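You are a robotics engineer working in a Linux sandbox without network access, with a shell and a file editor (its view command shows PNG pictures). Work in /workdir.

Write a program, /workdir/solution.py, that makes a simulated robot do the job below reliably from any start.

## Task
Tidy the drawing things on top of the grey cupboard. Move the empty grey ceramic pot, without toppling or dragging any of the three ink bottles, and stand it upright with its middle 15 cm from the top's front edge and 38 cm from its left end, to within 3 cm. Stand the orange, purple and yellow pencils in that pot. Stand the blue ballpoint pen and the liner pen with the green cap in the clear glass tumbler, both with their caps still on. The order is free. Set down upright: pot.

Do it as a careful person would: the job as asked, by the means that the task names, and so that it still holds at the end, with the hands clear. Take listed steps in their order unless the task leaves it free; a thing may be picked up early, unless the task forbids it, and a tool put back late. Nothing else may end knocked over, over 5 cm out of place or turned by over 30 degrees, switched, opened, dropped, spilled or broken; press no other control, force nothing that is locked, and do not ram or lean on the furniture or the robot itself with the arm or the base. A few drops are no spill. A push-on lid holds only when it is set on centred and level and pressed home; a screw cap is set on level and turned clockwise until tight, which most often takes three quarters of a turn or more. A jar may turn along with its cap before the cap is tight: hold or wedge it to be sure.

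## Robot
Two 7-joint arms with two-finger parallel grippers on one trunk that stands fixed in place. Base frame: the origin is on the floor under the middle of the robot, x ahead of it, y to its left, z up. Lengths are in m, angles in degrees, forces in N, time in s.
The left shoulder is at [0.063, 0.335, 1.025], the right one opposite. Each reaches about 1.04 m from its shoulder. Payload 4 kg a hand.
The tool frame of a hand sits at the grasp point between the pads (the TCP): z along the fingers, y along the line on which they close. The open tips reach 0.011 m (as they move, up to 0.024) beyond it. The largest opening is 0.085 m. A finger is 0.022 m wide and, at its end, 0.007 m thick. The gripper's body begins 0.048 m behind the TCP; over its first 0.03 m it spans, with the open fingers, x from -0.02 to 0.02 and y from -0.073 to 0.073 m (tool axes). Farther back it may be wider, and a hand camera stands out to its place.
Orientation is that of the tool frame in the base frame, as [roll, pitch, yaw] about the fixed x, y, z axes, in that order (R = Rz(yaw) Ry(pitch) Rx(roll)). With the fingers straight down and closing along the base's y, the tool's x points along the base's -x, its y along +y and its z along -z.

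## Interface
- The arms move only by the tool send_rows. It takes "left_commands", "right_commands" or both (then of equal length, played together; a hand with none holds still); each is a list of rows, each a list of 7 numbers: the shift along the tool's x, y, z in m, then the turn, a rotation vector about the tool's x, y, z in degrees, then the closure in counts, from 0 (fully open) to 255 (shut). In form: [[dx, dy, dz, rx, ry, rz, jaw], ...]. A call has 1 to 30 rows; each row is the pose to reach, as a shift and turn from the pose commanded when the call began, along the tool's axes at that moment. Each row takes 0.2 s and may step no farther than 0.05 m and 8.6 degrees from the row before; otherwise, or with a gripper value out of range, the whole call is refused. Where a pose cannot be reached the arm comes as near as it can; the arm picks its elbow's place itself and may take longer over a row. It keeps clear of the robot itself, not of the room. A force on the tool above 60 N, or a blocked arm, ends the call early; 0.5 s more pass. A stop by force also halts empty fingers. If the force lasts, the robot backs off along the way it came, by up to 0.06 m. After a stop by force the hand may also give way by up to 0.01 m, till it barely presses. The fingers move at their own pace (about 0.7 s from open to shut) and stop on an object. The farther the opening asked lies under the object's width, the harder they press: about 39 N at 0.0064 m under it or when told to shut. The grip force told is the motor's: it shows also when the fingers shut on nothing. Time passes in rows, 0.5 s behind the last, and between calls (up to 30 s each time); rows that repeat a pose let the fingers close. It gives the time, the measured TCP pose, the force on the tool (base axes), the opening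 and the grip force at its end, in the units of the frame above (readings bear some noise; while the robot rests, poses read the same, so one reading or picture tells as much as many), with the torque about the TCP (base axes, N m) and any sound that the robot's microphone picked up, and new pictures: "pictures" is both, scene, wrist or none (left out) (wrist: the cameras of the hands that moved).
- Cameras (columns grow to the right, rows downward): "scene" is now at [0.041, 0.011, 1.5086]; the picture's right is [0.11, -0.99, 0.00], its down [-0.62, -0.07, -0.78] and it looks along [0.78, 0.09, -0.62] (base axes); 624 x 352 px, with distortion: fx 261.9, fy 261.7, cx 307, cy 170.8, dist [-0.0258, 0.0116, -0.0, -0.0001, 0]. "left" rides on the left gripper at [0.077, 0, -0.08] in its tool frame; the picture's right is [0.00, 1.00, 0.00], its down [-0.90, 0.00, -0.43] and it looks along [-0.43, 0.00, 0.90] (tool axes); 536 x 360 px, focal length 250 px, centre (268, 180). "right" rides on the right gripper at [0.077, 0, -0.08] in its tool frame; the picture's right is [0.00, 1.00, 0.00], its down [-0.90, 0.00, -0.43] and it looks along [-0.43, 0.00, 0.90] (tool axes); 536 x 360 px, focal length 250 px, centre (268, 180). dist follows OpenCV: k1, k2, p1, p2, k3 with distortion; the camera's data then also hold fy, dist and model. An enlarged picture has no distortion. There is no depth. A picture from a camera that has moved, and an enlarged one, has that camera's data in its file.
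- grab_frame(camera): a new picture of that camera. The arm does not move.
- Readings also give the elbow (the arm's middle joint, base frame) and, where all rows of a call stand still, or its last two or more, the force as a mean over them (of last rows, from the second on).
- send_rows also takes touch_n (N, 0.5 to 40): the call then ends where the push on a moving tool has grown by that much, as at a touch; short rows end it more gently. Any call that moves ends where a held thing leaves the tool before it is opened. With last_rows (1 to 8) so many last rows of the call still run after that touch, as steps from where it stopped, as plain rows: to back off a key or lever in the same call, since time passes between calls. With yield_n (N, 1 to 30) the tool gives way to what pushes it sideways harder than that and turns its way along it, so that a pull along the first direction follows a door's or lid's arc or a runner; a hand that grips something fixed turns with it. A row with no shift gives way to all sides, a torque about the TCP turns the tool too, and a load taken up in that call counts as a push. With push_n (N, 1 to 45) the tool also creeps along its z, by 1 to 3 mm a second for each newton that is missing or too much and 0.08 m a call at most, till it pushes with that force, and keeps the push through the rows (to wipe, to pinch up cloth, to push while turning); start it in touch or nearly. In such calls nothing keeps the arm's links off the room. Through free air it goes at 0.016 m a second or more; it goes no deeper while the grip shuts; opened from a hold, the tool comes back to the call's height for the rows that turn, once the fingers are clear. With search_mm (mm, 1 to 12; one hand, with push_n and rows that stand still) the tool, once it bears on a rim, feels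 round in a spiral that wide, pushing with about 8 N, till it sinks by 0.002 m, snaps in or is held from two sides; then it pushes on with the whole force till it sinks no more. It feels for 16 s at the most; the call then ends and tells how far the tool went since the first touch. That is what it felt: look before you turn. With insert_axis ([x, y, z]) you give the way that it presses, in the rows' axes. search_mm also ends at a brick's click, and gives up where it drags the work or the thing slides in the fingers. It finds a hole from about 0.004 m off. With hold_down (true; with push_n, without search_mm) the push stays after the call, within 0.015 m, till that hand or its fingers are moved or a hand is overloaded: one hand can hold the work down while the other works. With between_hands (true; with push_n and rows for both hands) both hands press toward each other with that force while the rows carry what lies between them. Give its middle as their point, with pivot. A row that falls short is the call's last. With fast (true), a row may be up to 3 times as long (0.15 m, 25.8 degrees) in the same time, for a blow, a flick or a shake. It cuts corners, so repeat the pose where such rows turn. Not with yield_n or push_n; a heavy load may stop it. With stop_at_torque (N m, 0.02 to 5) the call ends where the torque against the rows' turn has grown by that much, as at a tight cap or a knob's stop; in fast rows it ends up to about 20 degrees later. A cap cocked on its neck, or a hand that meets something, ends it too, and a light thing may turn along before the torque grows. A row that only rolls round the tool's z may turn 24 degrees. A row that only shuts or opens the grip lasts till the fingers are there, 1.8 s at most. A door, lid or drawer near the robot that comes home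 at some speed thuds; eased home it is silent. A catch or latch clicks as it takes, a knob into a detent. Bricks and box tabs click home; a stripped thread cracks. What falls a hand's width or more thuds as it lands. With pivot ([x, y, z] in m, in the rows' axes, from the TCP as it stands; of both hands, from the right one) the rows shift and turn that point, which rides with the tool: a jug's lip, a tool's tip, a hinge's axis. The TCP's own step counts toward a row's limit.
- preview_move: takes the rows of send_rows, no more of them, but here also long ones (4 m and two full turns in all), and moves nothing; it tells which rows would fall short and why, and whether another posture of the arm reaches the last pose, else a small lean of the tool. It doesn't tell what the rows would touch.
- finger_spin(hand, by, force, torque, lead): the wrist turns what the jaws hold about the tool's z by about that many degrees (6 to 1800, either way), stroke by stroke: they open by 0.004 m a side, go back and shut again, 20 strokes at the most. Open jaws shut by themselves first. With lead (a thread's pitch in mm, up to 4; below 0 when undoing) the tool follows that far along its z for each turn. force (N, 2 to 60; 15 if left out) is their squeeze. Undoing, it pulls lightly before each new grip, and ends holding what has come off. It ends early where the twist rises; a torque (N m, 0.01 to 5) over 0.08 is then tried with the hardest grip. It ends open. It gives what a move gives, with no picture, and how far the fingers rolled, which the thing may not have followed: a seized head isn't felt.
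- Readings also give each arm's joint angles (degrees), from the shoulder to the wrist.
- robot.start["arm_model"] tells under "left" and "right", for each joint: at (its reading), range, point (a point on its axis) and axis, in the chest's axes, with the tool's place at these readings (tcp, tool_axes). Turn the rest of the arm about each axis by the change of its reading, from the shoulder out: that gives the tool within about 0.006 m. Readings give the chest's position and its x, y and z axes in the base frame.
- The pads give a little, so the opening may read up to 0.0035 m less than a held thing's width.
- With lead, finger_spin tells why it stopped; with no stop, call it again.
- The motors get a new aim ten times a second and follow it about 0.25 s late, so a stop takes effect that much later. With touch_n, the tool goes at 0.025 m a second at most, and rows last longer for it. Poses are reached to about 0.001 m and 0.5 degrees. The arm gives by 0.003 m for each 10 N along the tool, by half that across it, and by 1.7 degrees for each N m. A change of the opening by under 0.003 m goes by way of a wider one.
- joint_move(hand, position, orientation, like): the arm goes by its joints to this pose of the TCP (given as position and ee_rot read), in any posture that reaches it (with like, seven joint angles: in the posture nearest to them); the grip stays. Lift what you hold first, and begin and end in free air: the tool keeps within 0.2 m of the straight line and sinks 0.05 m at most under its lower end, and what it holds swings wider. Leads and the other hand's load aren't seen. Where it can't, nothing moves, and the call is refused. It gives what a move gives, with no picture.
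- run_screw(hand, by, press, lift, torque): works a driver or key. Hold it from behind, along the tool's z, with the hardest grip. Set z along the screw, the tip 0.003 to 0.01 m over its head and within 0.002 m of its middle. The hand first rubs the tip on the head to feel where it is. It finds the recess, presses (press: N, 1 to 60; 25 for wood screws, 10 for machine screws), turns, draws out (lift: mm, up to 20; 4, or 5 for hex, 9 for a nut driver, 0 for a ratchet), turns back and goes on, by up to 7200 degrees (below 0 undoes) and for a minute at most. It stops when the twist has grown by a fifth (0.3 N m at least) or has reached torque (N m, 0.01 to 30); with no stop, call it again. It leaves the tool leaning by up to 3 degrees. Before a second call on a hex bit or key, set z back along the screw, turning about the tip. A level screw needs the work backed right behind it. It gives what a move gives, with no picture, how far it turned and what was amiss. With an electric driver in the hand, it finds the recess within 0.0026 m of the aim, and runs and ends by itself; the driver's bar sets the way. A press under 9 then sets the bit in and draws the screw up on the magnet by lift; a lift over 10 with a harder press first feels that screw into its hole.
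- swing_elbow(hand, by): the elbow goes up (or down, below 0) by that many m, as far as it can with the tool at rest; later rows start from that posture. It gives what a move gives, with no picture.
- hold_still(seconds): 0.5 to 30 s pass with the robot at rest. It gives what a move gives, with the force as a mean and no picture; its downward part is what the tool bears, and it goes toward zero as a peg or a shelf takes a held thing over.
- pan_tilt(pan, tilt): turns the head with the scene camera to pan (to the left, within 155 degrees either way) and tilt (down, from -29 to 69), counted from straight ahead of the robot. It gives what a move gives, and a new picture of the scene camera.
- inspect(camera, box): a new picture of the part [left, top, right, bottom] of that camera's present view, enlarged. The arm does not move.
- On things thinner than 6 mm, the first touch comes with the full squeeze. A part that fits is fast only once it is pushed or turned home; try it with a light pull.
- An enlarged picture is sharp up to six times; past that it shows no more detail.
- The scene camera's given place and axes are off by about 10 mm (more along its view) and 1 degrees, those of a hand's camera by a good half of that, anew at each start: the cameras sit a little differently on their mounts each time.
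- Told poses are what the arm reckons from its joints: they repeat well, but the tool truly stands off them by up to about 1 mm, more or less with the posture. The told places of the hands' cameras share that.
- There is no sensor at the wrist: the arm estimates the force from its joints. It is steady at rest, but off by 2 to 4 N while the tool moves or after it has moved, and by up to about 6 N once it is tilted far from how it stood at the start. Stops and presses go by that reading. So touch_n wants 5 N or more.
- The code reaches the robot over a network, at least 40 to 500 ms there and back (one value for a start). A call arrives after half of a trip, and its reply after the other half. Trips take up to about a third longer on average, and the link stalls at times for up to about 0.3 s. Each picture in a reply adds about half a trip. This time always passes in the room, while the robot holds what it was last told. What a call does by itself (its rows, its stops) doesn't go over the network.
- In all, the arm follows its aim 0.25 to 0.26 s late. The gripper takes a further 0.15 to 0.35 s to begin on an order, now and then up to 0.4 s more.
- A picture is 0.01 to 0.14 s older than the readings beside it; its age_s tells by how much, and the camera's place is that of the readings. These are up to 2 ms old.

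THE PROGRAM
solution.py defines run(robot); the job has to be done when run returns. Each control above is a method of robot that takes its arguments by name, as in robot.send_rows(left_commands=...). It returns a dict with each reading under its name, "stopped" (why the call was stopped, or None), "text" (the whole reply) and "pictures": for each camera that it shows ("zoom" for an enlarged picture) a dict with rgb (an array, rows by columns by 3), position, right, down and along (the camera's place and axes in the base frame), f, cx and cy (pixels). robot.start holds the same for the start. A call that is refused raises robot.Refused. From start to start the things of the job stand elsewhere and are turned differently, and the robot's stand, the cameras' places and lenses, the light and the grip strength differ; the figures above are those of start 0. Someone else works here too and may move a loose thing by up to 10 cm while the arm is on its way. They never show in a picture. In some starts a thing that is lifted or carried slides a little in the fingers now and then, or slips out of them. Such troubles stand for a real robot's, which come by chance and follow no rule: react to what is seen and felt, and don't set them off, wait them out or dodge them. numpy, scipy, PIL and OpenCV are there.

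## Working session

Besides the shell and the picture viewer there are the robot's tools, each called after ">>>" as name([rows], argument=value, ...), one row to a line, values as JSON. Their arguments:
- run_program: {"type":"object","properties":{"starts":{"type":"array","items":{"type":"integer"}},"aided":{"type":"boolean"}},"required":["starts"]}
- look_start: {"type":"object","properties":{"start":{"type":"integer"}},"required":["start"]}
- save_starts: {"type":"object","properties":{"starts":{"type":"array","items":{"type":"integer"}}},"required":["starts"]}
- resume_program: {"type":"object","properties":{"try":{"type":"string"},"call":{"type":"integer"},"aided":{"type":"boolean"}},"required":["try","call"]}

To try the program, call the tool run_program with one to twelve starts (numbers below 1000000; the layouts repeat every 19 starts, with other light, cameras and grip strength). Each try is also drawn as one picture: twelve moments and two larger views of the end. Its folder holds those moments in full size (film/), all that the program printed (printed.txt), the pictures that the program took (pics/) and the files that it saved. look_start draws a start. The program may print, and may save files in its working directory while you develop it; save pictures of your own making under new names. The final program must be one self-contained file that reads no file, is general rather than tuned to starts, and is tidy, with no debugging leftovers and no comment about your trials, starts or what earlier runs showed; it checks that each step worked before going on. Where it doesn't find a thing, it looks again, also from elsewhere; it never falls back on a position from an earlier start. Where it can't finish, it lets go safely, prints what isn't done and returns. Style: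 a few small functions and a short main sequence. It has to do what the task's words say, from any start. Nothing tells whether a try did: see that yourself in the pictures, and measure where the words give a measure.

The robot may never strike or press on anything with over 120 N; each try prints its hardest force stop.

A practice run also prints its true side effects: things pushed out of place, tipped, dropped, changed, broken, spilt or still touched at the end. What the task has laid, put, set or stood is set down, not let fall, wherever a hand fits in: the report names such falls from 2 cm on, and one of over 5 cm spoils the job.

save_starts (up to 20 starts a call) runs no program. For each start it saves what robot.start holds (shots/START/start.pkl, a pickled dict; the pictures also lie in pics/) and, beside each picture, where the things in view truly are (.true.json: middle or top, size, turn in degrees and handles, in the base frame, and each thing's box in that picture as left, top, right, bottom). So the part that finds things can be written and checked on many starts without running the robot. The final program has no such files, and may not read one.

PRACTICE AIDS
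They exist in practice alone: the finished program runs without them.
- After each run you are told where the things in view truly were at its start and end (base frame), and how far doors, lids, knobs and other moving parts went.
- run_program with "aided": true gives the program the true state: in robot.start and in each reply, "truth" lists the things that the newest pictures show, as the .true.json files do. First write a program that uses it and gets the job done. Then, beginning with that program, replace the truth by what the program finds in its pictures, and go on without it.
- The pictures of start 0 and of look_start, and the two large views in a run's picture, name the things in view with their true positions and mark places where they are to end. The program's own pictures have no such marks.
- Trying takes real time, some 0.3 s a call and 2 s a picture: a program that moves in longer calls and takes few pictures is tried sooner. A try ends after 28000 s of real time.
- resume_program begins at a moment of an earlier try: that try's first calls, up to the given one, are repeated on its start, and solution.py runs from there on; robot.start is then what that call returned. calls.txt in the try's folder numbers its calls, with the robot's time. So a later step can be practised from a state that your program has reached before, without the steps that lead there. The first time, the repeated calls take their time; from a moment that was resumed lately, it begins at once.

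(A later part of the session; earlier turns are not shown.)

```bash
cd /workdir && sed -n 660,970p solution.py
```

```text
                    options.append((2 * back + up + 0.05 * abs(twist[2]) + 200 * crowding, way))
            ways += [(cost, paced(way)) for cost, way in cheapest(options, 2)]
        return next((way for _, way in cheapest(ways, 4) if arm.can_follow(way + poses)), None)

    def start_best(self, options, opening, purpose):
        """Of options (cost, (arm, poses, *details)), takes the cheapest that the arm can carry out and brings the
        hand to its first pose. Gives the arm and the details."""
        for _, (arm, poses, *details) in cheapest(options, 24):
            arm.opening, held = opening, arm.holds()
            way = self.route(arm, poses)
            if way and arm.sweep(way) and not arm.is_stretched():
                return arm, *details
            if held and not arm.holds():
                raise Setback("what the hand held has slipped out")
        raise Setback(f"no hand can {purpose}")

    def travel(self, arm, pose):
        self.start_best([(0, (arm, [pose]))] * 2, arm.opening or PINCH, "get to its viewpoint")

    def park(self, arm):
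        pose = np.array([0.5, 0.42 * arm.outward, 1.2]), aim(-35 * arm.outward, 65, 180)
        if not arm.is_at(*pose):
            try:
                self.travel(arm, pose)
            except Setback:
                arm.follow(straight([arm.position, at_height(arm.position, self.top + 0.35)], arm.axes, 0.015))
            arm.take_posture(*pose, PARKED_JOINTS)


# ---------------------------------------------------------------- moving the pot

POT_GRIP = 0.077 * UP       # the fingers take the pot just under its rim, above the ink bottles


def choose_pot_way(scene, start, goal):
    """The corners of the lowest and shortest clear way for the pot's foot."""
    ring = POT.radius * heading(np.arange(24) * np.pi / 12)
    wall = np.array([(x, y, z, 0.003) for x, y, _ in ring for z in (0.003, 0.04, 0.08)])
    solids = scene.solids(without=("top", POT, *scene.contents(POT)))
    for lift in (0.017 * UP, 0.08 * UP, 0.115 * UP):
        ways = []
        for detour in at_height(grid(*[np.arange(-0.15, 0.151, 0.03)] * 2), 0):
            way = [start, start + lift, (start + goal) / 2 + detour + lift, goal + lift]
            room = gaps(placed(wall, straight(way[1:], np.eye(3), 0.01)), solids)
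            if room.min() > min(room[0] - 0.002, 0.005):
                ways.append((np.linalg.norm(detour) - 20 * min(room.min(), 0.008), way))
        if ways:
            return cheapest(ways, 1)[0][1]
    raise Setback("there is no clear way for the pot")


def reach_for_pot(scene, way):
    """Brings a hand before the pot, from a side that leaves it room all the way. Gives the arm and its axes."""
    options, hand = [], hand_spheres(OPEN)
    at_first, all_along = scene.solids(without=(POT,)), scene.solids(without=(POT, *scene.contents(POT)))
    for arm, azimuth, tilt in product(scene.arms, range(-75, 76, 15), (45, 60, 75)):
        axes = aim(azimuth, tilt, 180)
        back = 0.02 * UP - 0.08 * axes[:, 2]
        corners = [way[0] + back, *way, at_height(way[-1], scene.top), way[-1] + back]
        poses = straight([corner + POT_GRIP for corner in corners], axes, 0.02)
        room = min(*gaps(placed(hand, poses[:6]), at_first), *gaps(placed(hand, poses), all_along))
        if room > 0:
            cost = abs(azimuth + 30 * arm.outward) / 30 + abs(tilt - 60) / 15 + (arm.side == "right")
            options.append((cost - 400 * min(room, 0.012), (arm, poses, axes)))
    return scene.start_best(options, OPEN, "take hold of the pot")


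def move_pot(scene):
    way = choose_pot_way(scene, at_height(scene.rims[POT], scene.top), scene.pot_goal())
    arm, axes = reach_for_pot(scene, way)
    for standoff in (0.04, 0):
        if scene.refind_cup(POT, [scene.hand_view(arm)]) > 0.012:
            raise Setback("the pot has been moved")
        start = at_height(scene.rims[POT], scene.top)
        arm.go(start + POT_GRIP - standoff * axes[:, 2], step=0.01)
    arm.set_fingers(0)
    try:
        if abs(arm.width - 2 * POT.radius - POT.wall) > 0.008:
            raise Setback("the fingers did not close on the pot")
        arm.go(arm.position + way[1] - way[0], step=0.005)
        arm.go(*[corner + POT_GRIP for corner in way[2:]], step=0.012)
    finally:
        if arm.holds():
            arm.feel_down(arm.position[2] - POT_GRIP[2] - scene.top + 0.012)
        arm.set_fingers(OPEN)
        scene.shift_cup(POT, at_height(arm.position, scene.top + POT.height))
        arm.go(arm.position - 0.08 * axes[:, 2] + 0.01 * UP)


# ---------------------------------------------------------------- moving a pen or pencil

OVER_CUP = 0.11 * UP        # how far over its place on the bottom a stick is held to be looked at


def pinch_pose(head, axis, grip, head_up, tilt):
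    """The hand's pose for pinching a lying stick, with the camera toward the end that is to go up."""
    axes = aim(np.degrees(bearing(axis if head_up else -axis)), tilt)
    return head + grip * axis - FINGERTIP * axes[:, 2], axes


def reach_for_stick(scene, stick):
    """Brings a hand over the lying stick. Gives the arm and how it is to pinch. A grip near the head is best;
    any other serves to lay the stick down where there is more room."""
    options, solids = [], scene.solids(without=("top", stick))
    grips = [(stick.barrel[0], True, 0), *product(np.linspace(*stick.barrel, 5), (True, False), [8])]
    for arm, (grip, head_up, cost), tilt in product(scene.arms, grips, (5, 12, -5, -12, 20)):
        position, axes = pinch_pose(*scene.sticks[stick], grip, head_up, tilt)
        poses = straight([position + 0.09 * UP, position], axes, 0.015)
        room = gaps(placed(hand_spheres(PINCH), poses), solids).min()
        if room > 0.001:
            far_arm = (arm.side == "left") != (stick.cup == GLASS)
            cost += (tilt / 12) ** 2 + (tilt < 0) + 2 * far_arm - 300 * min(room, 0.008)
            options.append((cost, (arm, poses, grip, head_up, tilt)))
    return scene.start_best(options, PINCH, f"take hold of the {stick.name}")


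def pick_up(scene, stick):
    """Gives the arm that holds the stick, and the stick's (head, axis) in the tool's frame."""
    arm, grip, head_up, tilt = reach_for_stick(scene, stick)
    head, axis = scene.sticks[stick]
    for height in (0.03, 0.007):
        (seen_head, seen_axis), score = find_turned([scene.hand_view(arm)], stick, head, axis, grip, UP)
        if score < 0.25 or np.linalg.norm(seen_head - head) > 0.015 or seen_axis @ axis < 0.992:
            raise Setback(f"the {stick.name} has been moved")
        head, axis = seen_head, seen_axis
        position, axes = pinch_pose(head, axis, grip, head_up, tilt)
        arm.go(position + height * UP, axes=axes, step=0.01)
    if not arm.feel_down(0.018):
        raise Setback(f"the fingertips did not find the top beside the {stick.name}")
    arm.set_fingers(0)
    if not stick.radius + 0.001 < arm.width < 2 * stick.radius + 0.005:
        arm.set_fingers(PINCH)
        raise Setback(f"the fingers did not close on the {stick.name}")
    head = at_height(head, arm.position[2] + FINGERTIP * axes[2, 2] - 0.001)
    held = (head - arm.position) @ arm.axes * (1, 0, 1), unit(axis @ arm.axes * (1, 0, 1))
    arm.load = stick_spheres(stick, *held)
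    del scene.sticks[stick]
    return arm, held


def refind_held(arm, stick, held, pictures):
    """How the stick lies in the fingers now: it may have slid or swivelled between the pads."""
    head, axis = arm.position + arm.axes @ held[0], arm.axes @ held[1]
    grip = (FINGERTIP * UP - held[0]) @ held[1]
    (head, axis), score = find_turned(pictures, stick, head, axis, grip, arm.axes[:, 1])
    if score > 0.2:
        held = (head - arm.position) @ arm.axes, axis @ arm.axes
        arm.load = stick_spheres(stick, *held)
    return held


def insertions(scene, arm, stick):
    """Ways to lower the held stick to its cup's bottom, leaning toward the rim and clear of the others."""
    cup, (head, foot) = stick.cup, arm.load[[0, -1], :3]
    bottom = scene.rims[cup] - (cup.height - cup.bottom) * UP
    in_view = np.degrees(bearing(bottom)) - 52 * arm.outward
    options, hand, solids, others = [], hand_spheres(LET_GO), scene.solids(), scene.solids(without=("top", cup))
    for azimuth, side in product(in_view + np.arange(-30, 61, 15) * arm.outward, LEANS):
        lean, level = heading(np.radians(azimuth + side * arm.outward)), aim(azimuth, 90, 180)
        axes = least_turn(level @ (head - foot), UP + 0.2 * lean) @ level
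        position = bottom + (cup.radius - 0.027) * lean - axes @ foot
        poses = straight([position + OVER_CUP, position, position - 0.05 * axes[:, 2]], axes, 0.015)
        room, beside = gaps(placed(hand, poses), solids).min(), gaps(placed(arm.load, poses[:-4]), others).min()
        if room > 0.004:
            cost = abs(azimuth - in_view) / 30 + angle_between(axes, arm.axes)
            cost += abs(side) / 120 + 6 * (side not in stick.leans)
            options.append((cost - 400 * min(room, 0.015) - 400 * min(beside, 0.004), (arm, poses)))
    return options


def step_aside(scene, arm):
    """Takes the hand and its load outward, out of the cameras' way."""
    shifts = grid((-0.05, 0), np.array([0.15, 0.1]) * arm.outward, (0.03, 0.08))
    poses = [(arm.position + shift, arm.axes) for shift in shifts]
    room = gaps(placed(arm.spheres(), poses), scene.solids())
    options = [(-abs(shift[1]), (arm, [pose])) for shift, pose, gap in zip(shifts, poses, room) if gap > 0.01]
    scene.start_best(options, 0, "get out of the cameras' way")


def look_over_cup(scene, arm, stick, held):
    """Finds the held stick and its cup anew, from the head and the other hand. Gives how the stick is held."""
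    def views():
        around = scene.rims[stick.cup][:2] + grid((-0.13, 0.13), (-0.14, 0.14))
        return [scene.head_view(around, 0.27), *(scene.hand_view(other) for other in scene.arms if other is not arm)]

    pictures = views()
    held = refind_held(arm, stick, held, pictures)
    try:
        scene.refind_cup(stick.cup, pictures)
    except Setback:
        step_aside(scene, arm)
        scene.refind_cup(stick.cup, views())
    return held


def insert(scene, arm, stick, held):
    """Holds the stick over its cup, checks both by sight, lowers it until it meets the bottom and lets go."""
    cup = stick.cup
    if held[1][0] > 0:
        raise Setback(f"the {stick.name} has to be laid down and taken the other way round")
    scene.start_best(insertions(scene, arm, stick), 0, f"get to the {cup.name}")
    for _ in range(5):
        seen_from = arm.position, arm.axes
        held = look_over_cup(scene, arm, stick, held)
        scene.start_best(insertions(scene, arm, stick), 0, f"get to the {cup.name}")
        if not arm.is_at(*seen_from, distance=0.02, angle=0.1):
            continue
        above = arm.position
        if not arm.feel_down(OVER_CUP[2] - 0.012, step=0.005, force=8):
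            arm.feel_down(0.027, step=0.0015)
        if not arm.holds():
            raise Setback(f"the {stick.name} slipped out of the fingers")
        if above[2] - arm.position[2] > OVER_CUP[2] - 0.03:
            arm.set_fingers(LET_GO)
            scene.sticks[stick] = arm.position + arm.axes @ held[0], arm.axes @ held[1]
            return arm.go(arm.position - 0.05 * arm.axes[:, 2], step=0.01)
        arm.go(above)
    raise Setback(f"the {stick.name} would not go into the {cup.name}")


def lay_down(scene, arm, stick):
    """Lays the held stick on a free and handy part of the top, or failing that on what is beneath it."""
    head, tail = arm.load[[0, -1], :3]
    handy = scene.pot_goal() + (0, 0.14 if stick.cup == GLASS else -0.14, 0)
    places = at_height(scene.places(0.03, 0.09), scene.top + stick.radius)
    options, spheres, solids = [], arm.spheres(), np.r_[scene.solids(without=("top",)), scene.room_for_pot()]
    for upright in (aim(azimuth, 0) for azimuth in range(-180, 180, 45)):
        level = at_height(upright @ (tail - head), 0)
        axes = least_turn(upright @ (tail - head), level) @ upright
        positions = places - axes @ (head + tail) / 2
        room = gaps(placed(spheres, [(position, axes) for position in positions]), solids)
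        costs = np.linalg.norm(places - handy, axis=1) + abs(bearing(level) + 0.4) / 10 - 10 * np.minimum(room, 0.02)
        options += cheapest([(cost, (arm, straight([position + 0.03 * UP, position], axes, 0.03)))
                             for cost, position in zip(costs[room > 0.003], positions[room > 0.003])], 3)
    with suppress(Setback):
        scene.start_best(options, 0, "lay down what it holds")
    if arm.holds():
        arm.feel_down(arm.position[2] - scene.top, step=0.0015)
    arm.set_fingers(PINCH)
    arm.go(arm.position + 0.05 * UP)


@contextmanager
def in_hand(scene, stick):
    """Picks the stick up, and lays it down again if it is still held afterwards."""
    arm, held = pick_up(scene, stick)
    try:
        arm.go(arm.position + 0.04 * UP + 0.008 * unit(at_height(arm.axes[:, 0], 0)), step=0.01)
        yield arm, held
    finally:
        if arm.holds():
            lay_down(scene, arm, stick)
        arm.load = NO_LOAD


# ---------------------------------------------------------------- the job

MOST_TRIES = 6


def undone(scene):
    """The things that are not seen in their places, in the order in which they are best done."""
    pot_placed = POT in scene.rims and np.linalg.norm(scene.rims[POT][:2] - scene.pot_goal()[:2]) < 0.02
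    return [POT] * (not pot_placed) + [stick for stick in STICKS if not scene.stands(stick)]


def next_thing(scene, tries):
    """Of the things still to be done, the one least tried. The pencils wait for the pot."""
    things = undone(scene)
    ready = [thing for thing in things if thing == POT or thing.cup not in things]
    return min((thing for thing in ready if tries[thing] < MOST_TRIES), key=tries.get, default=None)


def put_in_place(scene, thing):
    in_the_way = [stick for stick, pose in scene.sticks.items()
                  if not scene.stands(stick) and gaps(stick_spheres(stick, *pose), scene.room_for_pot()) < 0]
    if thing == POT and in_the_way:
        with in_hand(scene, in_the_way[0]):
            print(f"Laying the {in_the_way[0].name} aside to make room for the pot.")
    elif thing == POT and POT in scene.rims:
        move_pot(scene)
    elif thing in scene.sticks and thing.cup in scene.rims:
        with in_hand(scene, thing) as (arm, held):
            insert(scene, arm, thing, held)
    else:
        raise Setback(f"the {thing.name} or its holder is not to be seen")


def attempt(scene, step, *arguments):
    """Tells whether the step worked, and says why if it did not."""
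    try:
        step(scene, *arguments)
        return True
    except (Setback, scene.robot.Refused) as trouble:
        print("Setback:", trouble)
        return False


def run(robot):
    scene, tries = Scene(robot), dict.fromkeys((POT, *STICKS), 0)
    if any(attempt(scene, Scene.calibrate) for _ in range(3)):
        attempt(scene, Scene.survey)
        while thing := next_thing(scene, tries):
            tries[thing] += 1
            attempt(scene, put_in_place, thing)
            attempt(scene, Scene.survey)
    left_over = ", ".join(thing.name for thing in undone(scene))
    print(f"Not done: {left_over}." if left_over else "All done.")
```

>>> run_program(starts=[100,101,102,103,104,105,106,107,108,109,110,111], aided=false)

```text
start 100: the program ran to its end; ended at 429 s after 206 calls; force stops 0; side effects: none; picture: runs/025_start100/film.png
truly, at the start (base frame, m): pen pot middle [0.78, 0.02, 0.945], turned -180.0 degrees; art cupboard top top [0.705, 0.0, 0.9], turned -90.0 degrees; coloured pencil middle [0.677, -0.11, 0.903], turned -90.0 degrees; coloured pencil middle [0.677, -0.17, 0.903], turned -90.0 degrees; coloured pencil middle [0.672, -0.23, 0.903], turned -90.0 degrees; liner pen middle [0.664, 0.13, 0.904], turned -90.0 degrees; brush glass middle [0.796, 0.21, 0.946], turned 140.0 degrees; ballpoint pen middle [0.6, 0.283, 0.904], turned -90.0 degrees; red ink bottle middle [0.78, 0.09, 0.93], turned 180.0 degrees; blue ink bottle middle [0.78, -0.05, 0.93], turned 180.0 degrees; brown ink bottle middle [0.78, -0.11, 0.93], turned 180.0 degrees; pen cap middle [0.601, 0.355, 0.905], turned -90.0 degrees; spray bottle trigger middle [0.78, -0.213, 1.125], turned to -0.0 degrees (shut 0.0, open 20.0)
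truly, at the end (base frame, m): pen pot middle [0.625, -0.003, 0.945], turned 180.0 degrees; art cupboard top top [0.705, 0.0, 0.9], turned -90.0 degrees; coloured pencil middle [0.64, 0.016, 0.979], turned 141.0 degrees; coloured pencil middle [0.631, -0.026, 0.979], turned 143.0 degrees; coloured pencil middle [0.605, 0.01, 0.975], turned 169.0 degrees; liner pen middle [0.777, 0.188, 0.983], turned 53.0 degrees; brush glass middle [0.796, 0.21, 0.946], turned 141.0 degrees; ballpoint pen middle [0.801, 0.198, 0.969], turned 157.0 degrees; red ink bottle middle [0.78, 0.09, 0.93], turned 180.0 degrees; blue ink bottle middle [0.78, -0.05, 0.93], turned 180.0 degrees; brown ink bottle middle [0.78, -0.11, 0.93], turned 180.0 degrees; ink bottle cap middle [0.6, -0.6, 0.937], turned -90.0 degrees; spray bottle trigger middle [0.78, -0.213, 1.125], turned to -0.0 degrees (shut 0.0, open 20.0); black ink bottle middle [0.6, -0.6, 0.91], turned -90.0 degrees; spray bottle middle [0.78, -0.25, 1.035], turned -90.0 degrees
truly, parts that move: spray bottle trigger turns from 0 (shut) to 20 (open) degrees: -0 at the start, -0 to -0 on the way, -0 at the end
All done.

start 101: the program ran to its end; ended at 353 s after 206 calls; force stops 0; side effects: none; picture: runs/025_start101/film.png
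truly, at the start (base frame, m): pen pot middle [0.83, -0.03, 0.945], turned -180.0 degrees; art cupboard top top [0.755, -0.05, 0.9], turned -90.0 degrees; coloured pencil middle [0.727, -0.16, 0.903], turned -90.0 degrees; coloured pencil middle [0.727, -0.22, 0.903], turned -90.0 degrees; coloured pencil middle [0.722, -0.28, 0.903], turned -90.0 degrees; liner pen middle [0.714, 0.08, 0.904], turned -90.0 degrees; brush glass middle [0.926, 0.23, 0.946], turned -120.0 degrees; ballpoint pen middle [0.65, 0.233, 0.904], turned -90.0 degrees; red ink bottle middle [0.83, 0.04, 0.93], turned 180.0 degrees; blue ink bottle middle [0.83, -0.1, 0.93], turned 180.0 degrees; brown ink bottle middle [0.83, -0.16, 0.93], turned 180.0 degrees; pen cap middle [0.651, 0.305, 0.905], turned -90.0 degrees
truly, at the end (base frame, m): pen pot middle [0.675, -0.053, 0.945], turned 177.0 degrees; art cupboard top top [0.755, -0.05, 0.9], turned -90.0 degrees; coloured pencil middle [0.691, -0.035, 0.979], turned 140.0 degrees; coloured pencil middle [0.651, -0.051, 0.98], turned 137.0 degrees; coloured pencil middle [0.68, -0.075, 0.974], turned 108.0 degrees; liner pen middle [0.899, 0.22, 0.982], turned 53.0 degrees; brush glass middle [0.926, 0.23, 0.946], turned -120.0 degrees; ballpoint pen middle [0.93, 0.217, 0.969], turned 154.0 degrees; red ink bottle middle [0.83, 0.04, 0.93], turned 180.0 degrees; blue ink bottle middle [0.83, -0.1, 0.93], turned 180.0 degrees; brown ink bottle middle [0.83, -0.16, 0.93], turned 180.0 degrees; spray bottle trigger middle [0.83, -0.263, 1.125], turned to -0.0 degrees (shut 0.0, open 20.0); ink bottle cap middle [0.65, -0.65, 0.937], turned -90.0 degrees; black ink bottle middle [0.65, -0.65, 0.91], turned -90.0 degrees; spray bottle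 middle [0.83, -0.3, 1.035], turned -90.0 degrees
truly, parts that move: spray bottle trigger turns from 0 (shut) to 20 (open) degrees: -0 at the start, -0 to -0 on the way, -0 at the end
All done.

start 102: the program ran to its end; ended at 393 s after 205 calls; force stops 0; side effects: none; picture: runs/025_start102/film.png
truly, at the start (base frame, m): pen pot middle [0.78, 0.02, 0.945], turned 180.0 degrees; art cupboard top top [0.705, 0.0, 0.9], turned -90.0 degrees; coloured pencil middle [0.677, -0.11, 0.903], turned -90.0 degrees; coloured pencil middle [0.677, -0.17, 0.903], turned -90.0 degrees; coloured pencil middle [0.671, -0.23, 0.903], turned -90.0 degrees; liner pen middle [0.664, 0.13, 0.904], turned -90.0 degrees; brush glass middle [0.89, 0.297, 0.946], turned 85.0 degrees; ballpoint pen middle [0.6, 0.283, 0.904], turned -90.0 degrees; red ink bottle middle [0.78, 0.09, 0.93], turned 180.0 degrees; blue ink bottle middle [0.78, -0.05, 0.93], turned 180.0 degrees; brown ink bottle middle [0.78, -0.11, 0.93], turned 180.0 degrees; pen cap middle [0.601, 0.354, 0.905], turned -90.0 degrees; spray bottle trigger middle [0.78, -0.214, 1.125], turned to -0.0 degrees (shut 0.0, open 20.0)
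truly, at the end (base frame, m): pen pot middle [0.63, -0.007, 0.945], turned 178.0 degrees; art cupboard top top [0.705, 0.0, 0.9], turned -90.0 degrees; coloured pencil middle [0.646, 0.012, 0.98], turned 169.0 degrees; coloured pencil middle [0.608, -0.017, 0.98], turned 140.0 degrees; coloured pencil middle [0.649, -0.018, 0.974], turned 151.0 degrees; liner pen middle [0.911, 0.316, 0.982], turned 58.0 degrees; brush glass middle [0.89, 0.297, 0.946], turned 85.0 degrees; ballpoint pen middle [0.894, 0.284, 0.969], turned 173.0 degrees; red ink bottle middle [0.78, 0.09, 0.93], turned 180.0 degrees; blue ink bottle middle [0.78, -0.05, 0.93], turned 180.0 degrees; brown ink bottle middle [0.78, -0.11, 0.93], turned 180.0 degrees; ink bottle cap middle [0.6, -0.6, 0.937], turned -90.0 degrees; spray bottle trigger middle [0.78, -0.214, 1.125], turned to -0.0 degrees (shut 0.0, open 20.0); black ink bottle middle [0.6, -0.6, 0.91], turned -90.0 degrees; spray bottle middle [0.78, -0.25, 1.035], turned -90.0 degrees
truly, parts that move: spray bottle trigger turns from 0 (shut) to 20 (open) degrees: -0 at the start, -0 to -0 on the way, -0 at the end
All done.

start 103: the program ran to its end; ended at 358 s after 207 calls; force stops 0; side effects: none; picture: runs/025_start103/film.png
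truly, at the start (base frame, m): pen pot middle [0.78, 0.07, 0.945], turned 180.0 degrees; art cupboard top top [0.705, 0.05, 0.9], turned -90.0 degrees; coloured pencil middle [0.677, -0.06, 0.903], turned -90.0 degrees; coloured pencil middle [0.677, -0.12, 0.903], turned -90.0 degrees; coloured pencil middle [0.671, -0.18, 0.903], turned -90.0 degrees; liner pen middle [0.664, 0.18, 0.904], turned -90.0 degrees; brush glass middle [0.898, 0.27, 0.946], turned -84.0 degrees; ballpoint pen middle [0.6, 0.333, 0.904], turned -90.0 degrees; red ink bottle middle [0.78, 0.14, 0.93], turned 180.0 degrees; blue ink bottle middle [0.78, 0.0, 0.93], turned 180.0 degrees; brown ink bottle middle [0.78, -0.06, 0.93], turned 180.0 degrees; pen cap middle [0.601, 0.404, 0.905], turned -90.0 degrees; spray bottle trigger middle [0.78, -0.164, 1.125], turned to -0.0 degrees (shut 0.0, open 20.0); pen cap middle [0.717, 0.18, 0.904], turned -90.0 degrees
truly, at the end (base frame, m): pen pot middle [0.628, 0.045, 0.945], turned 180.0 degrees; art cupboard top top [0.705, 0.05, 0.9], turned -90.0 degrees; coloured pencil middle [0.641, 0.065, 0.979], turned 151.0 degrees; coloured pencil middle [0.606, 0.035, 0.979], turned 115.0 degrees; coloured pencil middle [0.636, 0.024, 0.974], turned 116.0 degrees; liner pen middle [0.904, 0.298, 0.982], turned 52.0 degrees; brush glass middle [0.898, 0.27, 0.946], turned -84.0 degrees; ballpoint pen middle [0.904, 0.258, 0.969], turned 163.0 degrees; red ink bottle middle [0.78, 0.14, 0.93], turned 180.0 degrees; blue ink bottle middle [0.78, 0.0, 0.93], turned 180.0 degrees; brown ink bottle middle [0.78, -0.06, 0.93], turned 180.0 degrees; ink bottle cap middle [0.6, -0.55, 0.937], turned -90.0 degrees; black ink bottle middle [0.6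, -0.55, 0.91], turned -90.0 degrees; spray bottle trigger middle [0.78, -0.164, 1.125], turned to -0.0 degrees (shut 0.0, open 20.0); spray bottle middle [0.78, -0.2, 1.035], turned -90.0 degrees; mount board middle [0.56, -0.73, 0.881], turned -88.0 degrees
truly, parts that move: spray bottle trigger turns from 0 (shut) to 20 (open) degrees: -0 at the start, -0 to -0 on the way, -0 at the end
All done.

start 104: the program ran to its end; ended at 442 s after 207 calls; force stops 0; side effects: none; picture: runs/025_start104/film.png
truly, at the start (base frame, m): pen pot middle [0.78, 0.07, 0.945], turned 180.0 degrees; art cupboard top top [0.705, 0.05, 0.9], turned -90.0 degrees; coloured pencil middle [0.677, -0.06, 0.903], turned -90.0 degrees; coloured pencil middle [0.677, -0.12, 0.903], turned -90.0 degrees; coloured pencil middle [0.671, -0.18, 0.903], turned -90.0 degrees; liner pen middle [0.664, 0.18, 0.904], turned -90.0 degrees; brush glass middle [0.786, 0.258, 0.946], turned -22.0 degrees; ballpoint pen middle [0.6, 0.333, 0.904], turned -90.0 degrees; red ink bottle middle [0.78, 0.14, 0.93], turned 180.0 degrees; blue ink bottle middle [0.78, 0.0, 0.93], turned 180.0 degrees; brown ink bottle middle [0.78, -0.06, 0.93], turned 180.0 degrees
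truly, at the end (base frame, m): pen pot middle [0.623, 0.045, 0.945], turned 179.0 degrees; art cupboard top top [0.705, 0.05, 0.9], turned -90.0 degrees; coloured pencil middle [0.635, 0.064, 0.979], turned 170.0 degrees; coloured pencil middle [0.646, 0.039, 0.979], turned 144.0 degrees; coloured pencil middle [0.599, 0.045, 0.975], turned 146.0 degrees; liner pen middle [0.812, 0.27, 0.982], turned 57.0 degrees; brush glass middle [0.786, 0.258, 0.946], turned -22.0 degrees; ballpoint pen middle [0.789, 0.244, 0.969], turned 174.0 degrees; red ink bottle middle [0.78, 0.14, 0.93], turned 180.0 degrees; blue ink bottle middle [0.78, 0.0, 0.93], turned 180.0 degrees; brown ink bottle middle [0.78, -0.06, 0.93], turned 180.0 degrees; ink bottle cap middle [0.6, -0.55, 0.937], turned -90.0 degrees; black ink bottle middle [0.6, -0.55, 0.91], turned -90.0 degrees; spray bottle trigger middle [0.78, -0.164, 1.125], turned to -0.0 degrees (shut 0.0, open 20.0); spray bottle middle [0.78, -0.2, 1.035], turned -90.0 degrees; pen cap middle [0.805, 0.202, 1.025], turned 174.0 degrees
truly, parts that move: spray bottle trigger turns from 0 (shut) to 20 (open) degrees: -0 at the start, -0 to -0 on the way, -0 at the end
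All done.

start 105: the program ran to its end; ended at 375 s after 206 calls; force stops 0; side effects: none; picture: runs/025_start105/film.png
truly, at the start (base frame, m): pen pot middle [0.83, 0.02, 0.945], turned 180.0 degrees; art cupboard top top [0.755, 0.0, 0.9], turned -90.0 degrees; coloured pencil middle [0.727, -0.11, 0.903], turned -90.0 degrees; coloured pencil middle [0.727, -0.17, 0.903], turned -90.0 degrees; coloured pencil middle [0.721, -0.23, 0.903], turned -90.0 degrees; liner pen middle [0.714, 0.13, 0.904], turned -90.0 degrees; brush glass middle [0.811, 0.213, 0.946], turned 34.0 degrees; ballpoint pen middle [0.65, 0.283, 0.904], turned -90.0 degrees; red ink bottle middle [0.83, 0.09, 0.93], turned 180.0 degrees; blue ink bottle middle [0.83, -0.05, 0.93], turned 180.0 degrees; brown ink bottle middle [0.83, -0.11, 0.93], turned 180.0 degrees
truly, at the end (base frame, m): pen pot middle [0.676, -0.003, 0.945], turned 180.0 degrees; art cupboard top top [0.755, 0.0, 0.9], turned -90.0 degrees; coloured pencil middle [0.692, 0.015, 0.98], turned 140.0 degrees; coloured pencil middle [0.652, -0.001, 0.98], turned 139.0 degrees; coloured pencil middle [0.683, -0.025, 0.974], turned 144.0 degrees; liner pen middle [0.838, 0.223, 0.982], turned 53.0 degrees; brush glass middle [0.811, 0.213, 0.946], turned 34.0 degrees; ballpoint pen middle [0.816, 0.2, 0.969], turned 133.0 degrees; red ink bottle middle [0.83, 0.09, 0.93], turned 180.0 degrees; blue ink bottle middle [0.83, -0.05, 0.93], turned 180.0 degrees; brown ink bottle middle [0.83, -0.11, 0.93], turned 180.0 degrees; ink bottle cap middle [0.65, -0.6, 0.937], turned -90.0 degrees; black ink bottle middle [0.65, -0.6, 0.91], turned -90.0 degrees; spray bottle trigger middle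 [0.83, -0.214, 1.125], turned to -0.0 degrees (shut 0.0, open 20.0); spray bottle middle [0.83, -0.25, 1.035], turned -90.0 degrees
truly, parts that move: spray bottle trigger turns from 0 (shut) to 20 (open) degrees: -0 at the start, -0 to -0 on the way, -0 at the end
All done.

start 106: the program ran to its end; ended at 356 s after 204 calls; force stops 0; side effects: none; picture: runs/025_start106/film.png
truly, at the start (base frame, m): pen pot middle [0.83, 0.07, 0.945], turned 180.0 degrees; art cupboard top top [0.755, 0.05, 0.9], turned -90.0 degrees; coloured pencil middle [0.727, -0.06, 0.903], turned -90.0 degrees; coloured pencil middle [0.727, -0.12, 0.903], turned -90.0 degrees; coloured pencil middle [0.721, -0.18, 0.903], turned -90.0 degrees; liner pen middle [0.714, 0.18, 0.904], turned -90.0 degrees; brush glass middle [0.875, 0.308, 0.946], turned 58.0 degrees; ballpoint pen middle [0.65, 0.333, 0.904], turned -90.0 degrees; red ink bottle middle [0.83, 0.14, 0.93], turned 180.0 degrees; blue ink bottle middle [0.83, 0.0, 0.93], turned 180.0 degrees; brown ink bottle middle [0.83, -0.06, 0.93], turned 180.0 degrees
truly, at the end (base frame, m): pen pot middle [0.678, 0.046, 0.945], turned 176.0 degrees; art cupboard top top [0.755, 0.05, 0.9], turned -90.0 degrees; coloured pencil middle [0.69, 0.066, 0.979], turned 148.0 degrees; coloured pencil middle [0.654, 0.044, 0.98], turned 119.0 degrees; coloured pencil middle [0.686, 0.025, 0.974], turned 148.0 degrees; liner pen middle [0.849, 0.294, 0.983], turned 36.0 degrees; brush glass middle [0.875, 0.308, 0.946], turned 58.0 degrees; ballpoint pen middle [0.88, 0.295, 0.969], turned 174.0 degrees; red ink bottle middle [0.83, 0.14, 0.93], turned 180.0 degrees; blue ink bottle middle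 [0.83, 0.0, 0.93], turned 180.0 degrees; brown ink bottle middle [0.83, -0.06, 0.93], turned 180.0 degrees; ink bottle cap middle [0.65, -0.55, 0.937], turned -90.0 degrees; black ink bottle middle [0.65, -0.55, 0.91], turned -90.0 degrees; spray bottle trigger middle [0.83, -0.164, 1.125], turned to -0.0 degrees (shut 0.0, open 20.0); spray bottle middle [0.83, -0.2, 1.035], turned -90.0 degrees
truly, parts that move: spray bottle trigger turns from 0 (shut) to 20 (open) degrees: -0 at the start, -0 to -0 on the way, -0 at the end
All done.

start 107: the program ran to its end; ended at 377 s after 209 calls; force stops 0; side effects: none; picture: runs/025_start107/film.png
truly, at the start (base frame, m): pen pot middle [0.78, 0.02, 0.945], turned 180.0 degrees; art cupboard top top [0.705, 0.0, 0.9], turned -90.0 degrees; coloured pencil middle [0.677, -0.11, 0.903], turned -90.0 degrees; coloured pencil middle [0.677, -0.17, 0.903], turned -90.0 degrees; coloured pencil middle [0.671, -0.23, 0.903], turned -90.0 degrees; liner pen middle [0.664, 0.13, 0.904], turned -90.0 degrees; brush glass middle [0.878, 0.108, 0.946], turned -97.0 degrees; ballpoint pen middle [0.6, 0.283, 0.904], turned -90.0 degrees; red ink bottle middle [0.78, 0.09, 0.93], turned 180.0 degrees; blue ink bottle middle [0.78, -0.05, 0.93], turned 180.0 degrees; brown ink bottle middle [0.78, -0.11, 0.93], turned 180.0 degrees; spray bottle trigger middle [0.78, -0.214, 1.125], turned to -0.0 degrees (shut 0.0, open 20.0)
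truly, at the end (base frame, m): pen pot middle [0.629, -0.005, 0.945], turned 179.0 degrees; art cupboard top top [0.705, 0.0, 0.9], turned -90.0 degrees; coloured pencil middle [0.643, 0.014, 0.979], turned 149.0 degrees; coloured pencil middle [0.606, -0.014, 0.98], turned 140.0 degrees; coloured pencil middle [0.635, -0.027, 0.974], turned 175.0 degrees; liner pen middle [0.881, 0.125, 0.972], turned 10.0 degrees; brush glass middle [0.878, 0.108, 0.946], turned -97.0 degrees; ballpoint pen middle [0.881, 0.095, 0.969], turned 151.0 degrees; red ink bottle middle [0.78, 0.09, 0.93], turned 180.0 degrees; blue ink bottle middle [0.78, -0.05, 0.93], turned 180.0 degrees; brown ink bottle middle [0.78, -0.11, 0.93], turned 180.0 degrees; ink bottle cap middle [0.6, -0.6, 0.937], turned -90.0 degrees; spray bottle trigger middle [0.78, -0.214, 1.125], turned to -0.0 degrees (shut 0.0, open 20.0); black ink bottle middle [0.6, -0.6, 0.91], turned -90.0 degrees; spray bottle middle [0.78, -0.25, 1.035], turned -90.0 degrees
truly, parts that move: spray bottle trigger turns from 0 (shut) to 20 (open) degrees: -0 at the start, -0 to -0 on the way, -0 at the end
All done.

start 108: the program ran to its end; ended at 371 s after 216 calls; force stops 0; side effects: none; picture: runs/025_start108/film.png
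truly, at the start (base frame, m): pen pot middle [0.78, 0.02, 0.945], turned 180.0 degrees; art cupboard top top [0.705, 0.0, 0.9], turned -90.0 degrees; coloured pencil middle [0.677, -0.11, 0.903], turned -90.0 degrees; coloured pencil middle [0.677, -0.17, 0.903], turned -90.0 degrees; coloured pencil middle [0.671, -0.23, 0.903], turned -90.0 degrees; liner pen middle [0.664, 0.13, 0.904], turned -90.0 degrees; brush glass middle [0.887, 0.248, 0.946], turned -76.0 degrees; ballpoint pen middle [0.6, 0.283, 0.904], turned -90.0 degrees; red ink bottle middle [0.78, 0.09, 0.93], turned 180.0 degrees; blue ink bottle middle [0.78, -0.05, 0.93], turned 180.0 degrees; brown ink bottle middle [0.78, -0.11, 0.93], turned 180.0 degrees; pen cap middle [0.601, 0.354, 0.905], turned -90.0 degrees; spray bottle trigger middle [0.78, -0.214, 1.125], turned to -0.0 degrees (shut 0.0, open 20.0)
truly, at the end (base frame, m): pen pot middle [0.623, 0.0, 0.945], turned -178.0 degrees; art cupboard top top [0.705, 0.0, 0.9], turned -90.0 degrees; coloured pencil middle [0.638, 0.019, 0.979], turned 142.0 degrees; coloured pencil middle [0.599, 0.002, 0.98], turned 140.0 degrees; coloured pencil middle [0.631, -0.022, 0.974], turned 147.0 degrees; liner pen middle [0.86, 0.236, 0.982], turned 54.0 degrees; brush glass middle [0.887, 0.248, 0.946], turned -76.0 degrees; ballpoint pen middle [0.89, 0.234, 0.969], turned 166.0 degrees; red ink bottle middle [0.78, 0.09, 0.93], turned 180.0 degrees; blue ink bottle middle [0.78, -0.05, 0.93], turned 180.0 degrees; brown ink bottle middle [0.78, -0.11, 0.93], turned 180.0 degrees; ink bottle cap middle [0.6, -0.6, 0.937], turned -90.0 degrees; spray bottle trigger middle [0.78, -0.214, 1.125], turned to -0.0 degrees (shut 0.0, open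 20.0); black ink bottle middle [0.6, -0.6, 0.91], turned -90.0 degrees; spray bottle middle [0.78, -0.25, 1.035], turned -90.0 degrees
truly, parts that move: spray bottle trigger turns from 0 (shut) to 20 (open) degrees: -0 at the start, -0 to -0 on the way, -0 at the end
Setback: the pot has been moved
All done.

start 109: the program ran to its end; ended at 343 s after 205 calls; force stops 0; side effects: none; picture: runs/025_start109/film.png
truly, at the start (base frame, m): pen pot middle [0.83, 0.02, 0.945], turned 180.0 degrees; art cupboard top top [0.755, 0.0, 0.9], turned -90.0 degrees; coloured pencil middle [0.727, -0.11, 0.903], turned -90.0 degrees; coloured pencil middle [0.727, -0.17, 0.903], turned -90.0 degrees; coloured pencil middle [0.721, -0.23, 0.903], turned -90.0 degrees; liner pen middle [0.714, 0.13, 0.904], turned -90.0 degrees; brush glass middle [0.762, 0.244, 0.946], turned 140.0 degrees; ballpoint pen middle [0.65, 0.283, 0.904], turned -90.0 degrees; red ink bottle middle [0.83, 0.09, 0.93], turned 180.0 degrees; blue ink bottle middle [0.83, -0.05, 0.93], turned 180.0 degrees; brown ink bottle middle [0.83, -0.11, 0.93], turned 180.0 degrees
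truly, at the end (base frame, m): pen pot middle [0.675, -0.001, 0.945], turned 179.0 degrees; art cupboard top top [0.755, 0.0, 0.9], turned -90.0 degrees; coloured pencil middle [0.69, 0.018, 0.979], turned 173.0 degrees; coloured pencil middle [0.651, 0.003, 0.98], turned 140.0 degrees; coloured pencil middle [0.682, -0.022, 0.974], turned 174.0 degrees; liner pen middle [0.755, 0.27, 0.98], turned 8.0 degrees; brush glass middle [0.762, 0.244, 0.946], turned 140.0 degrees; ballpoint pen middle [0.767, 0.231, 0.969], turned 152.0 degrees; red ink bottle middle [0.83, 0.09, 0.93], turned 180.0 degrees; blue ink bottle middle [0.83, -0.05, 0.93], turned 180.0 degrees; brown ink bottle middle [0.83, -0.11, 0.93], turned 180.0 degrees; ink bottle cap middle [0.65, -0.6, 0.937], turned -90.0 degrees; black ink bottle middle [0.65, -0.6, 0.91], turned -90.0 degrees; spray bottle trigger middle [0.83, -0.214, 1.125], turned to -0.0 degrees (shut 0.0, open 20.0); pen cap middle [0.785, 0.19, 1.025], turned 152.0 degrees; spray bottle middle [0.83, -0.25, 1.035], turned -90.0 degrees
truly, parts that move: spray bottle trigger turns from 0 (shut) to 20 (open) degrees: -0 at the start, -0 to -0 on the way, -0 at the end
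All done.

start 110: the program ran to its end; ended at 384 s after 206 calls; force stops 0; side effects: none; picture: runs/025_start110/film.png
truly, at the start (base frame, m): pen pot middle [0.78, -0.03, 0.945], turned 180.0 degrees; art cupboard top top [0.705, -0.05, 0.9], turned -90.0 degrees; coloured pencil middle [0.677, -0.16, 0.903], turned -90.0 degrees; coloured pencil middle [0.677, -0.22, 0.903], turned -90.0 degrees; coloured pencil middle [0.671, -0.28, 0.903], turned -90.0 degrees; liner pen middle [0.664, 0.08, 0.904], turned -90.0 degrees; brush glass middle [0.838, 0.148, 0.946], turned 92.0 degrees; ballpoint pen middle [0.6, 0.233, 0.904], turned -90.0 degrees; red ink bottle middle [0.78, 0.04, 0.93], turned 180.0 degrees; blue ink bottle middle [0.78, -0.1, 0.93], turned 180.0 degrees; brown ink bottle middle [0.78, -0.16, 0.93], turned 180.0 degrees; pen cap middle [0.601, 0.304, 0.905], turned -90.0 degrees
truly, at the end (base frame, m): pen pot middle [0.624, -0.053, 0.945], turned 179.0 degrees; art cupboard top top [0.705, -0.05, 0.9], turned -90.0 degrees; coloured pencil middle [0.637, -0.034, 0.979], turned 154.0 degrees; coloured pencil middle [0.599, -0.052, 0.98], turned 136.0 degrees; coloured pencil middle [0.629, -0.076, 0.974], turned 138.0 degrees; liner pen middle [0.866, 0.155, 0.982], turned 49.0 degrees; brush glass middle [0.838, 0.148, 0.946], turned 92.0 degrees; ballpoint pen middle [0.843, 0.135, 0.969], turned 158.0 degrees; red ink bottle middle [0.78, 0.04, 0.93], turned 180.0 degrees; blue ink bottle middle [0.78, -0.1, 0.93], turned 180.0 degrees; brown ink bottle middle [0.78, -0.16, 0.93], turned 180.0 degrees; spray bottle trigger middle [0.78, -0.264, 1.125], turned to -0.0 degrees (shut 0.0, open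 20.0); ink bottle cap middle [0.6, -0.65, 0.937], turned -90.0 degrees; spray bottle middle [0.78, -0.3, 1.035], turned -90.0 degrees; black ink bottle middle [0.6, -0.65, 0.91], turned -90.0 degrees
truly, parts that move: spray bottle trigger turns from 0 (shut) to 20 (open) degrees: -0 at the start, -0 to -0 on the way, -0 at the end
All done.

start 111: the program ran to its end; ended at 419 s after 208 calls; force stops 0; side effects: none; picture: runs/025_start111/film.png
truly, at the start (base frame, m): pen pot middle [0.78, -0.03, 0.945], turned 180.0 degrees; art cupboard top top [0.705, -0.05, 0.9], turned -90.0 degrees; coloured pencil middle [0.677, -0.16, 0.903], turned -90.0 degrees; coloured pencil middle [0.677, -0.22, 0.903], turned -90.0 degrees; coloured pencil middle [0.671, -0.28, 0.903], turned -90.0 degrees; liner pen middle [0.664, 0.08, 0.904], turned -90.0 degrees; brush glass middle [0.805, 0.227, 0.946], turned 23.0 degrees; ballpoint pen middle [0.6, 0.233, 0.904], turned -90.0 degrees; red ink bottle middle [0.78, 0.04, 0.93], turned 180.0 degrees; blue ink bottle middle [0.78, -0.1, 0.93], turned 180.0 degrees; brown ink bottle middle [0.78, -0.16, 0.93], turned 180.0 degrees; pen cap middle [0.601, 0.304, 0.905], turned -90.0 degrees
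truly, at the end (base frame, m): pen pot middle [0.624, -0.052, 0.945], turned 179.0 degrees; art cupboard top top [0.705, -0.05, 0.9], turned -90.0 degrees; coloured pencil middle [0.64, -0.034, 0.979], turned 138.0 degrees; coloured pencil middle [0.601, -0.047, 0.98], turned 134.0 degrees; coloured pencil middle [0.63, -0.074, 0.974], turned 137.0 degrees; liner pen middle [0.833, 0.223, 0.982], turned 55.0 degrees; brush glass middle [0.805, 0.227, 0.946], turned 23.0 degrees; ballpoint pen middle [0.809, 0.214, 0.969], turned 165.0 degrees; red ink bottle middle [0.78, 0.04, 0.93], turned 180.0 degrees; blue ink bottle middle [0.78, -0.1, 0.93], turned 180.0 degrees; brown ink bottle middle [0.78, -0.16, 0.93], turned 180.0 degrees; spray bottle trigger middle [0.78, -0.264, 1.125], turned to -0.0 degrees (shut 0.0, open 20.0); ink bottle cap middle [0.6, -0.65, 0.937], turned -90.0 degrees; spray bottle middle [0.78, -0.3, 1.035], turned -90.0 degrees; black ink bottle middle [0.6, -0.65, 0.91], turned -90.0 degrees; pen cap middle [0.827, 0.173, 1.025], turned 165.0 degrees
truly, parts that move: spray bottle trigger turns from 0 (shut) to 20 (open) degrees: -0 at the start, -0 to -0 on the way, -0 at the end
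All done.
```

View /workdir/runs/025_start107/film.png

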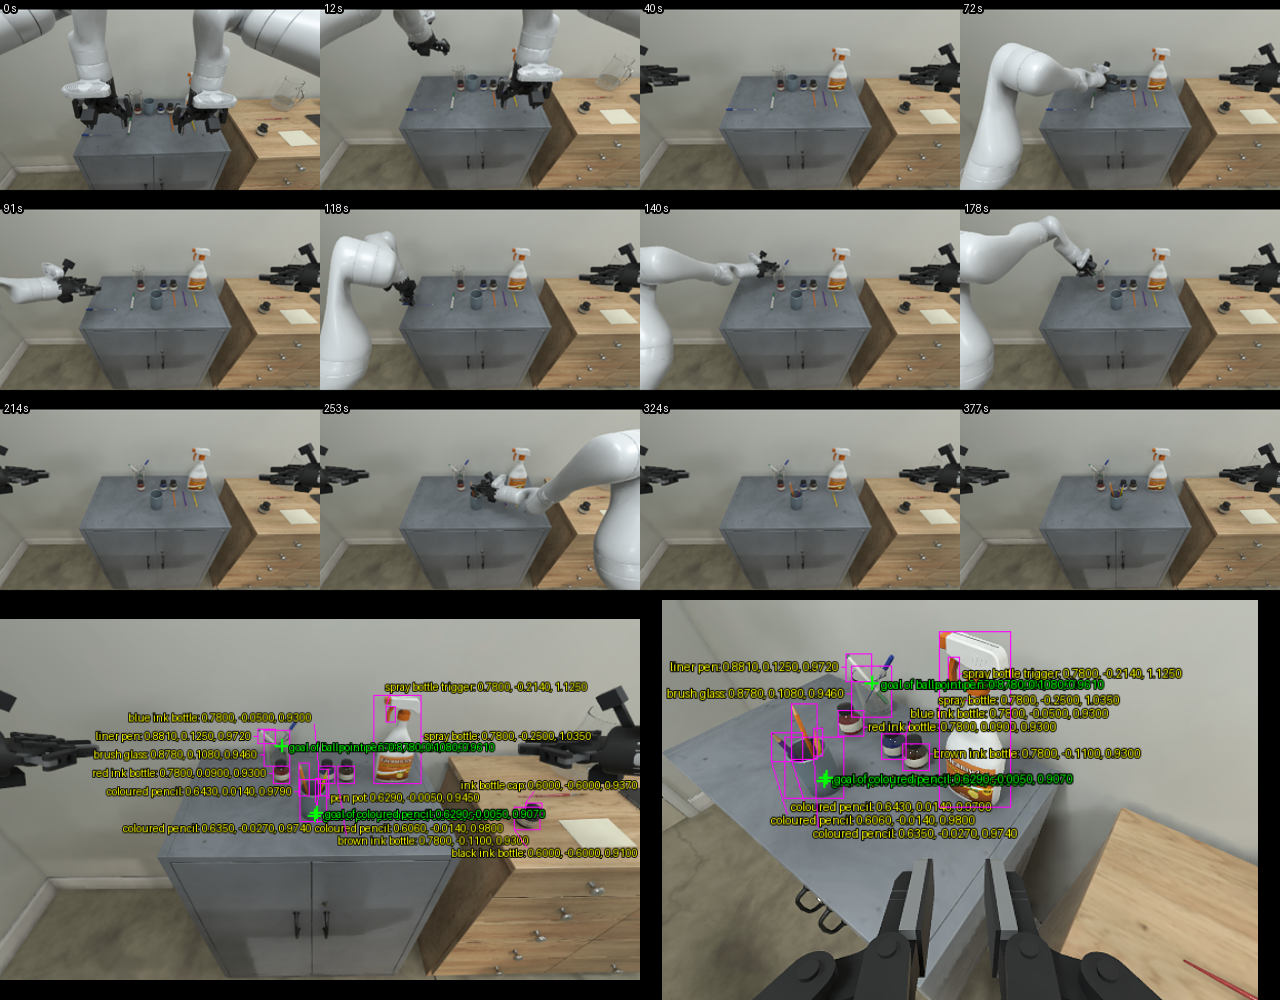

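View /workdir/runs/025_start108/film.png

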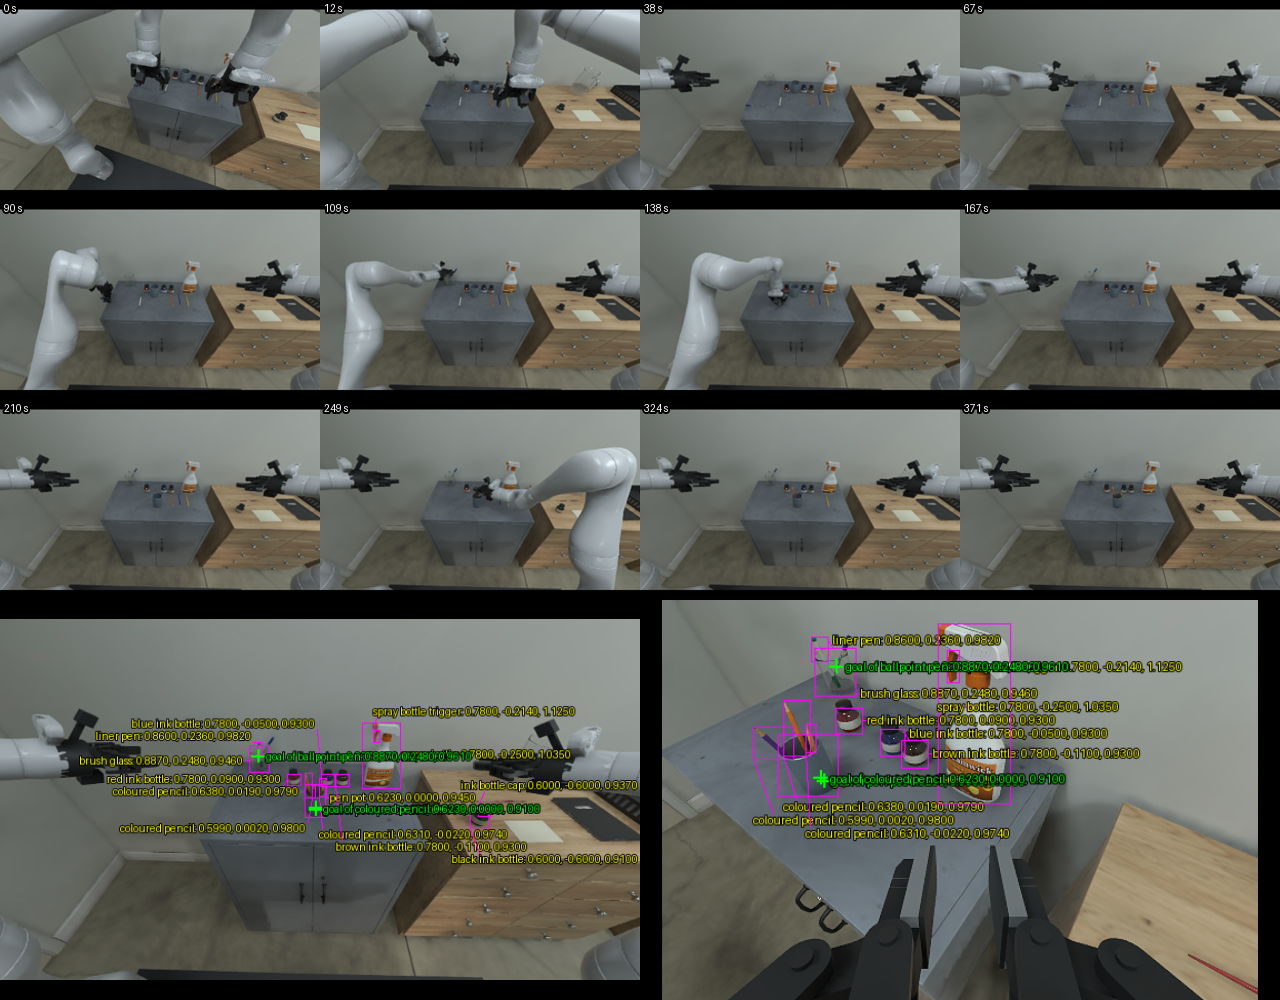

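```bash
cd /workdir && ls runs/025_start107 runs/025_start107/film && ls runs/025_start107/pics | tail -8 && for s in 100 101 102 103 104 105 106 107 108 109 110 111; do echo "== $s: $(cat runs/025_start$s/printed.txt | tr '\n' '|')"; done; tail -12 runs/025_start107/calls.txt | cut -c1-200
```

```text
runs/025_start107:
calls.txt
film
film.png
pics
printed.txt
solution.py

runs/025_start107/film:
00_0s.png
01_12s.png
02_40s.png
03_72s.png
04_91s.png
05_118s.png
06_140s.png
07_178s.png
08_214s.png
09_253s.png
10_324s.png
11_377s.png
229_left.json
229_left.png
242_left.json
242_left.png
243_right.json
243_right.png
244_zoom.json
244_zoom.png
== 100: All done.|
== 101: All done.|
== 102: All done.|
== 103: All done.|
== 104: All done.|
== 105: All done.|
== 106: All done.|
== 107: All done.|
== 108: Setback: the pot has been moved|All done.|
== 109: All done.|
== 110: All done.|
== 111: All done.|
198 361.3 s send_rows
199 362.1 s send_rows
200 365.9 s send_rows
201 367.2 s send_rows
202 369.0 s send_rows
203 369.4 s preview_move
204 372.2 s send_rows
205 374.1 s send_rows
206 376.2 s joint_move
207 376.4 s grab_frame
208 376.6 s grab_frame
209 376.9 s inspect
```

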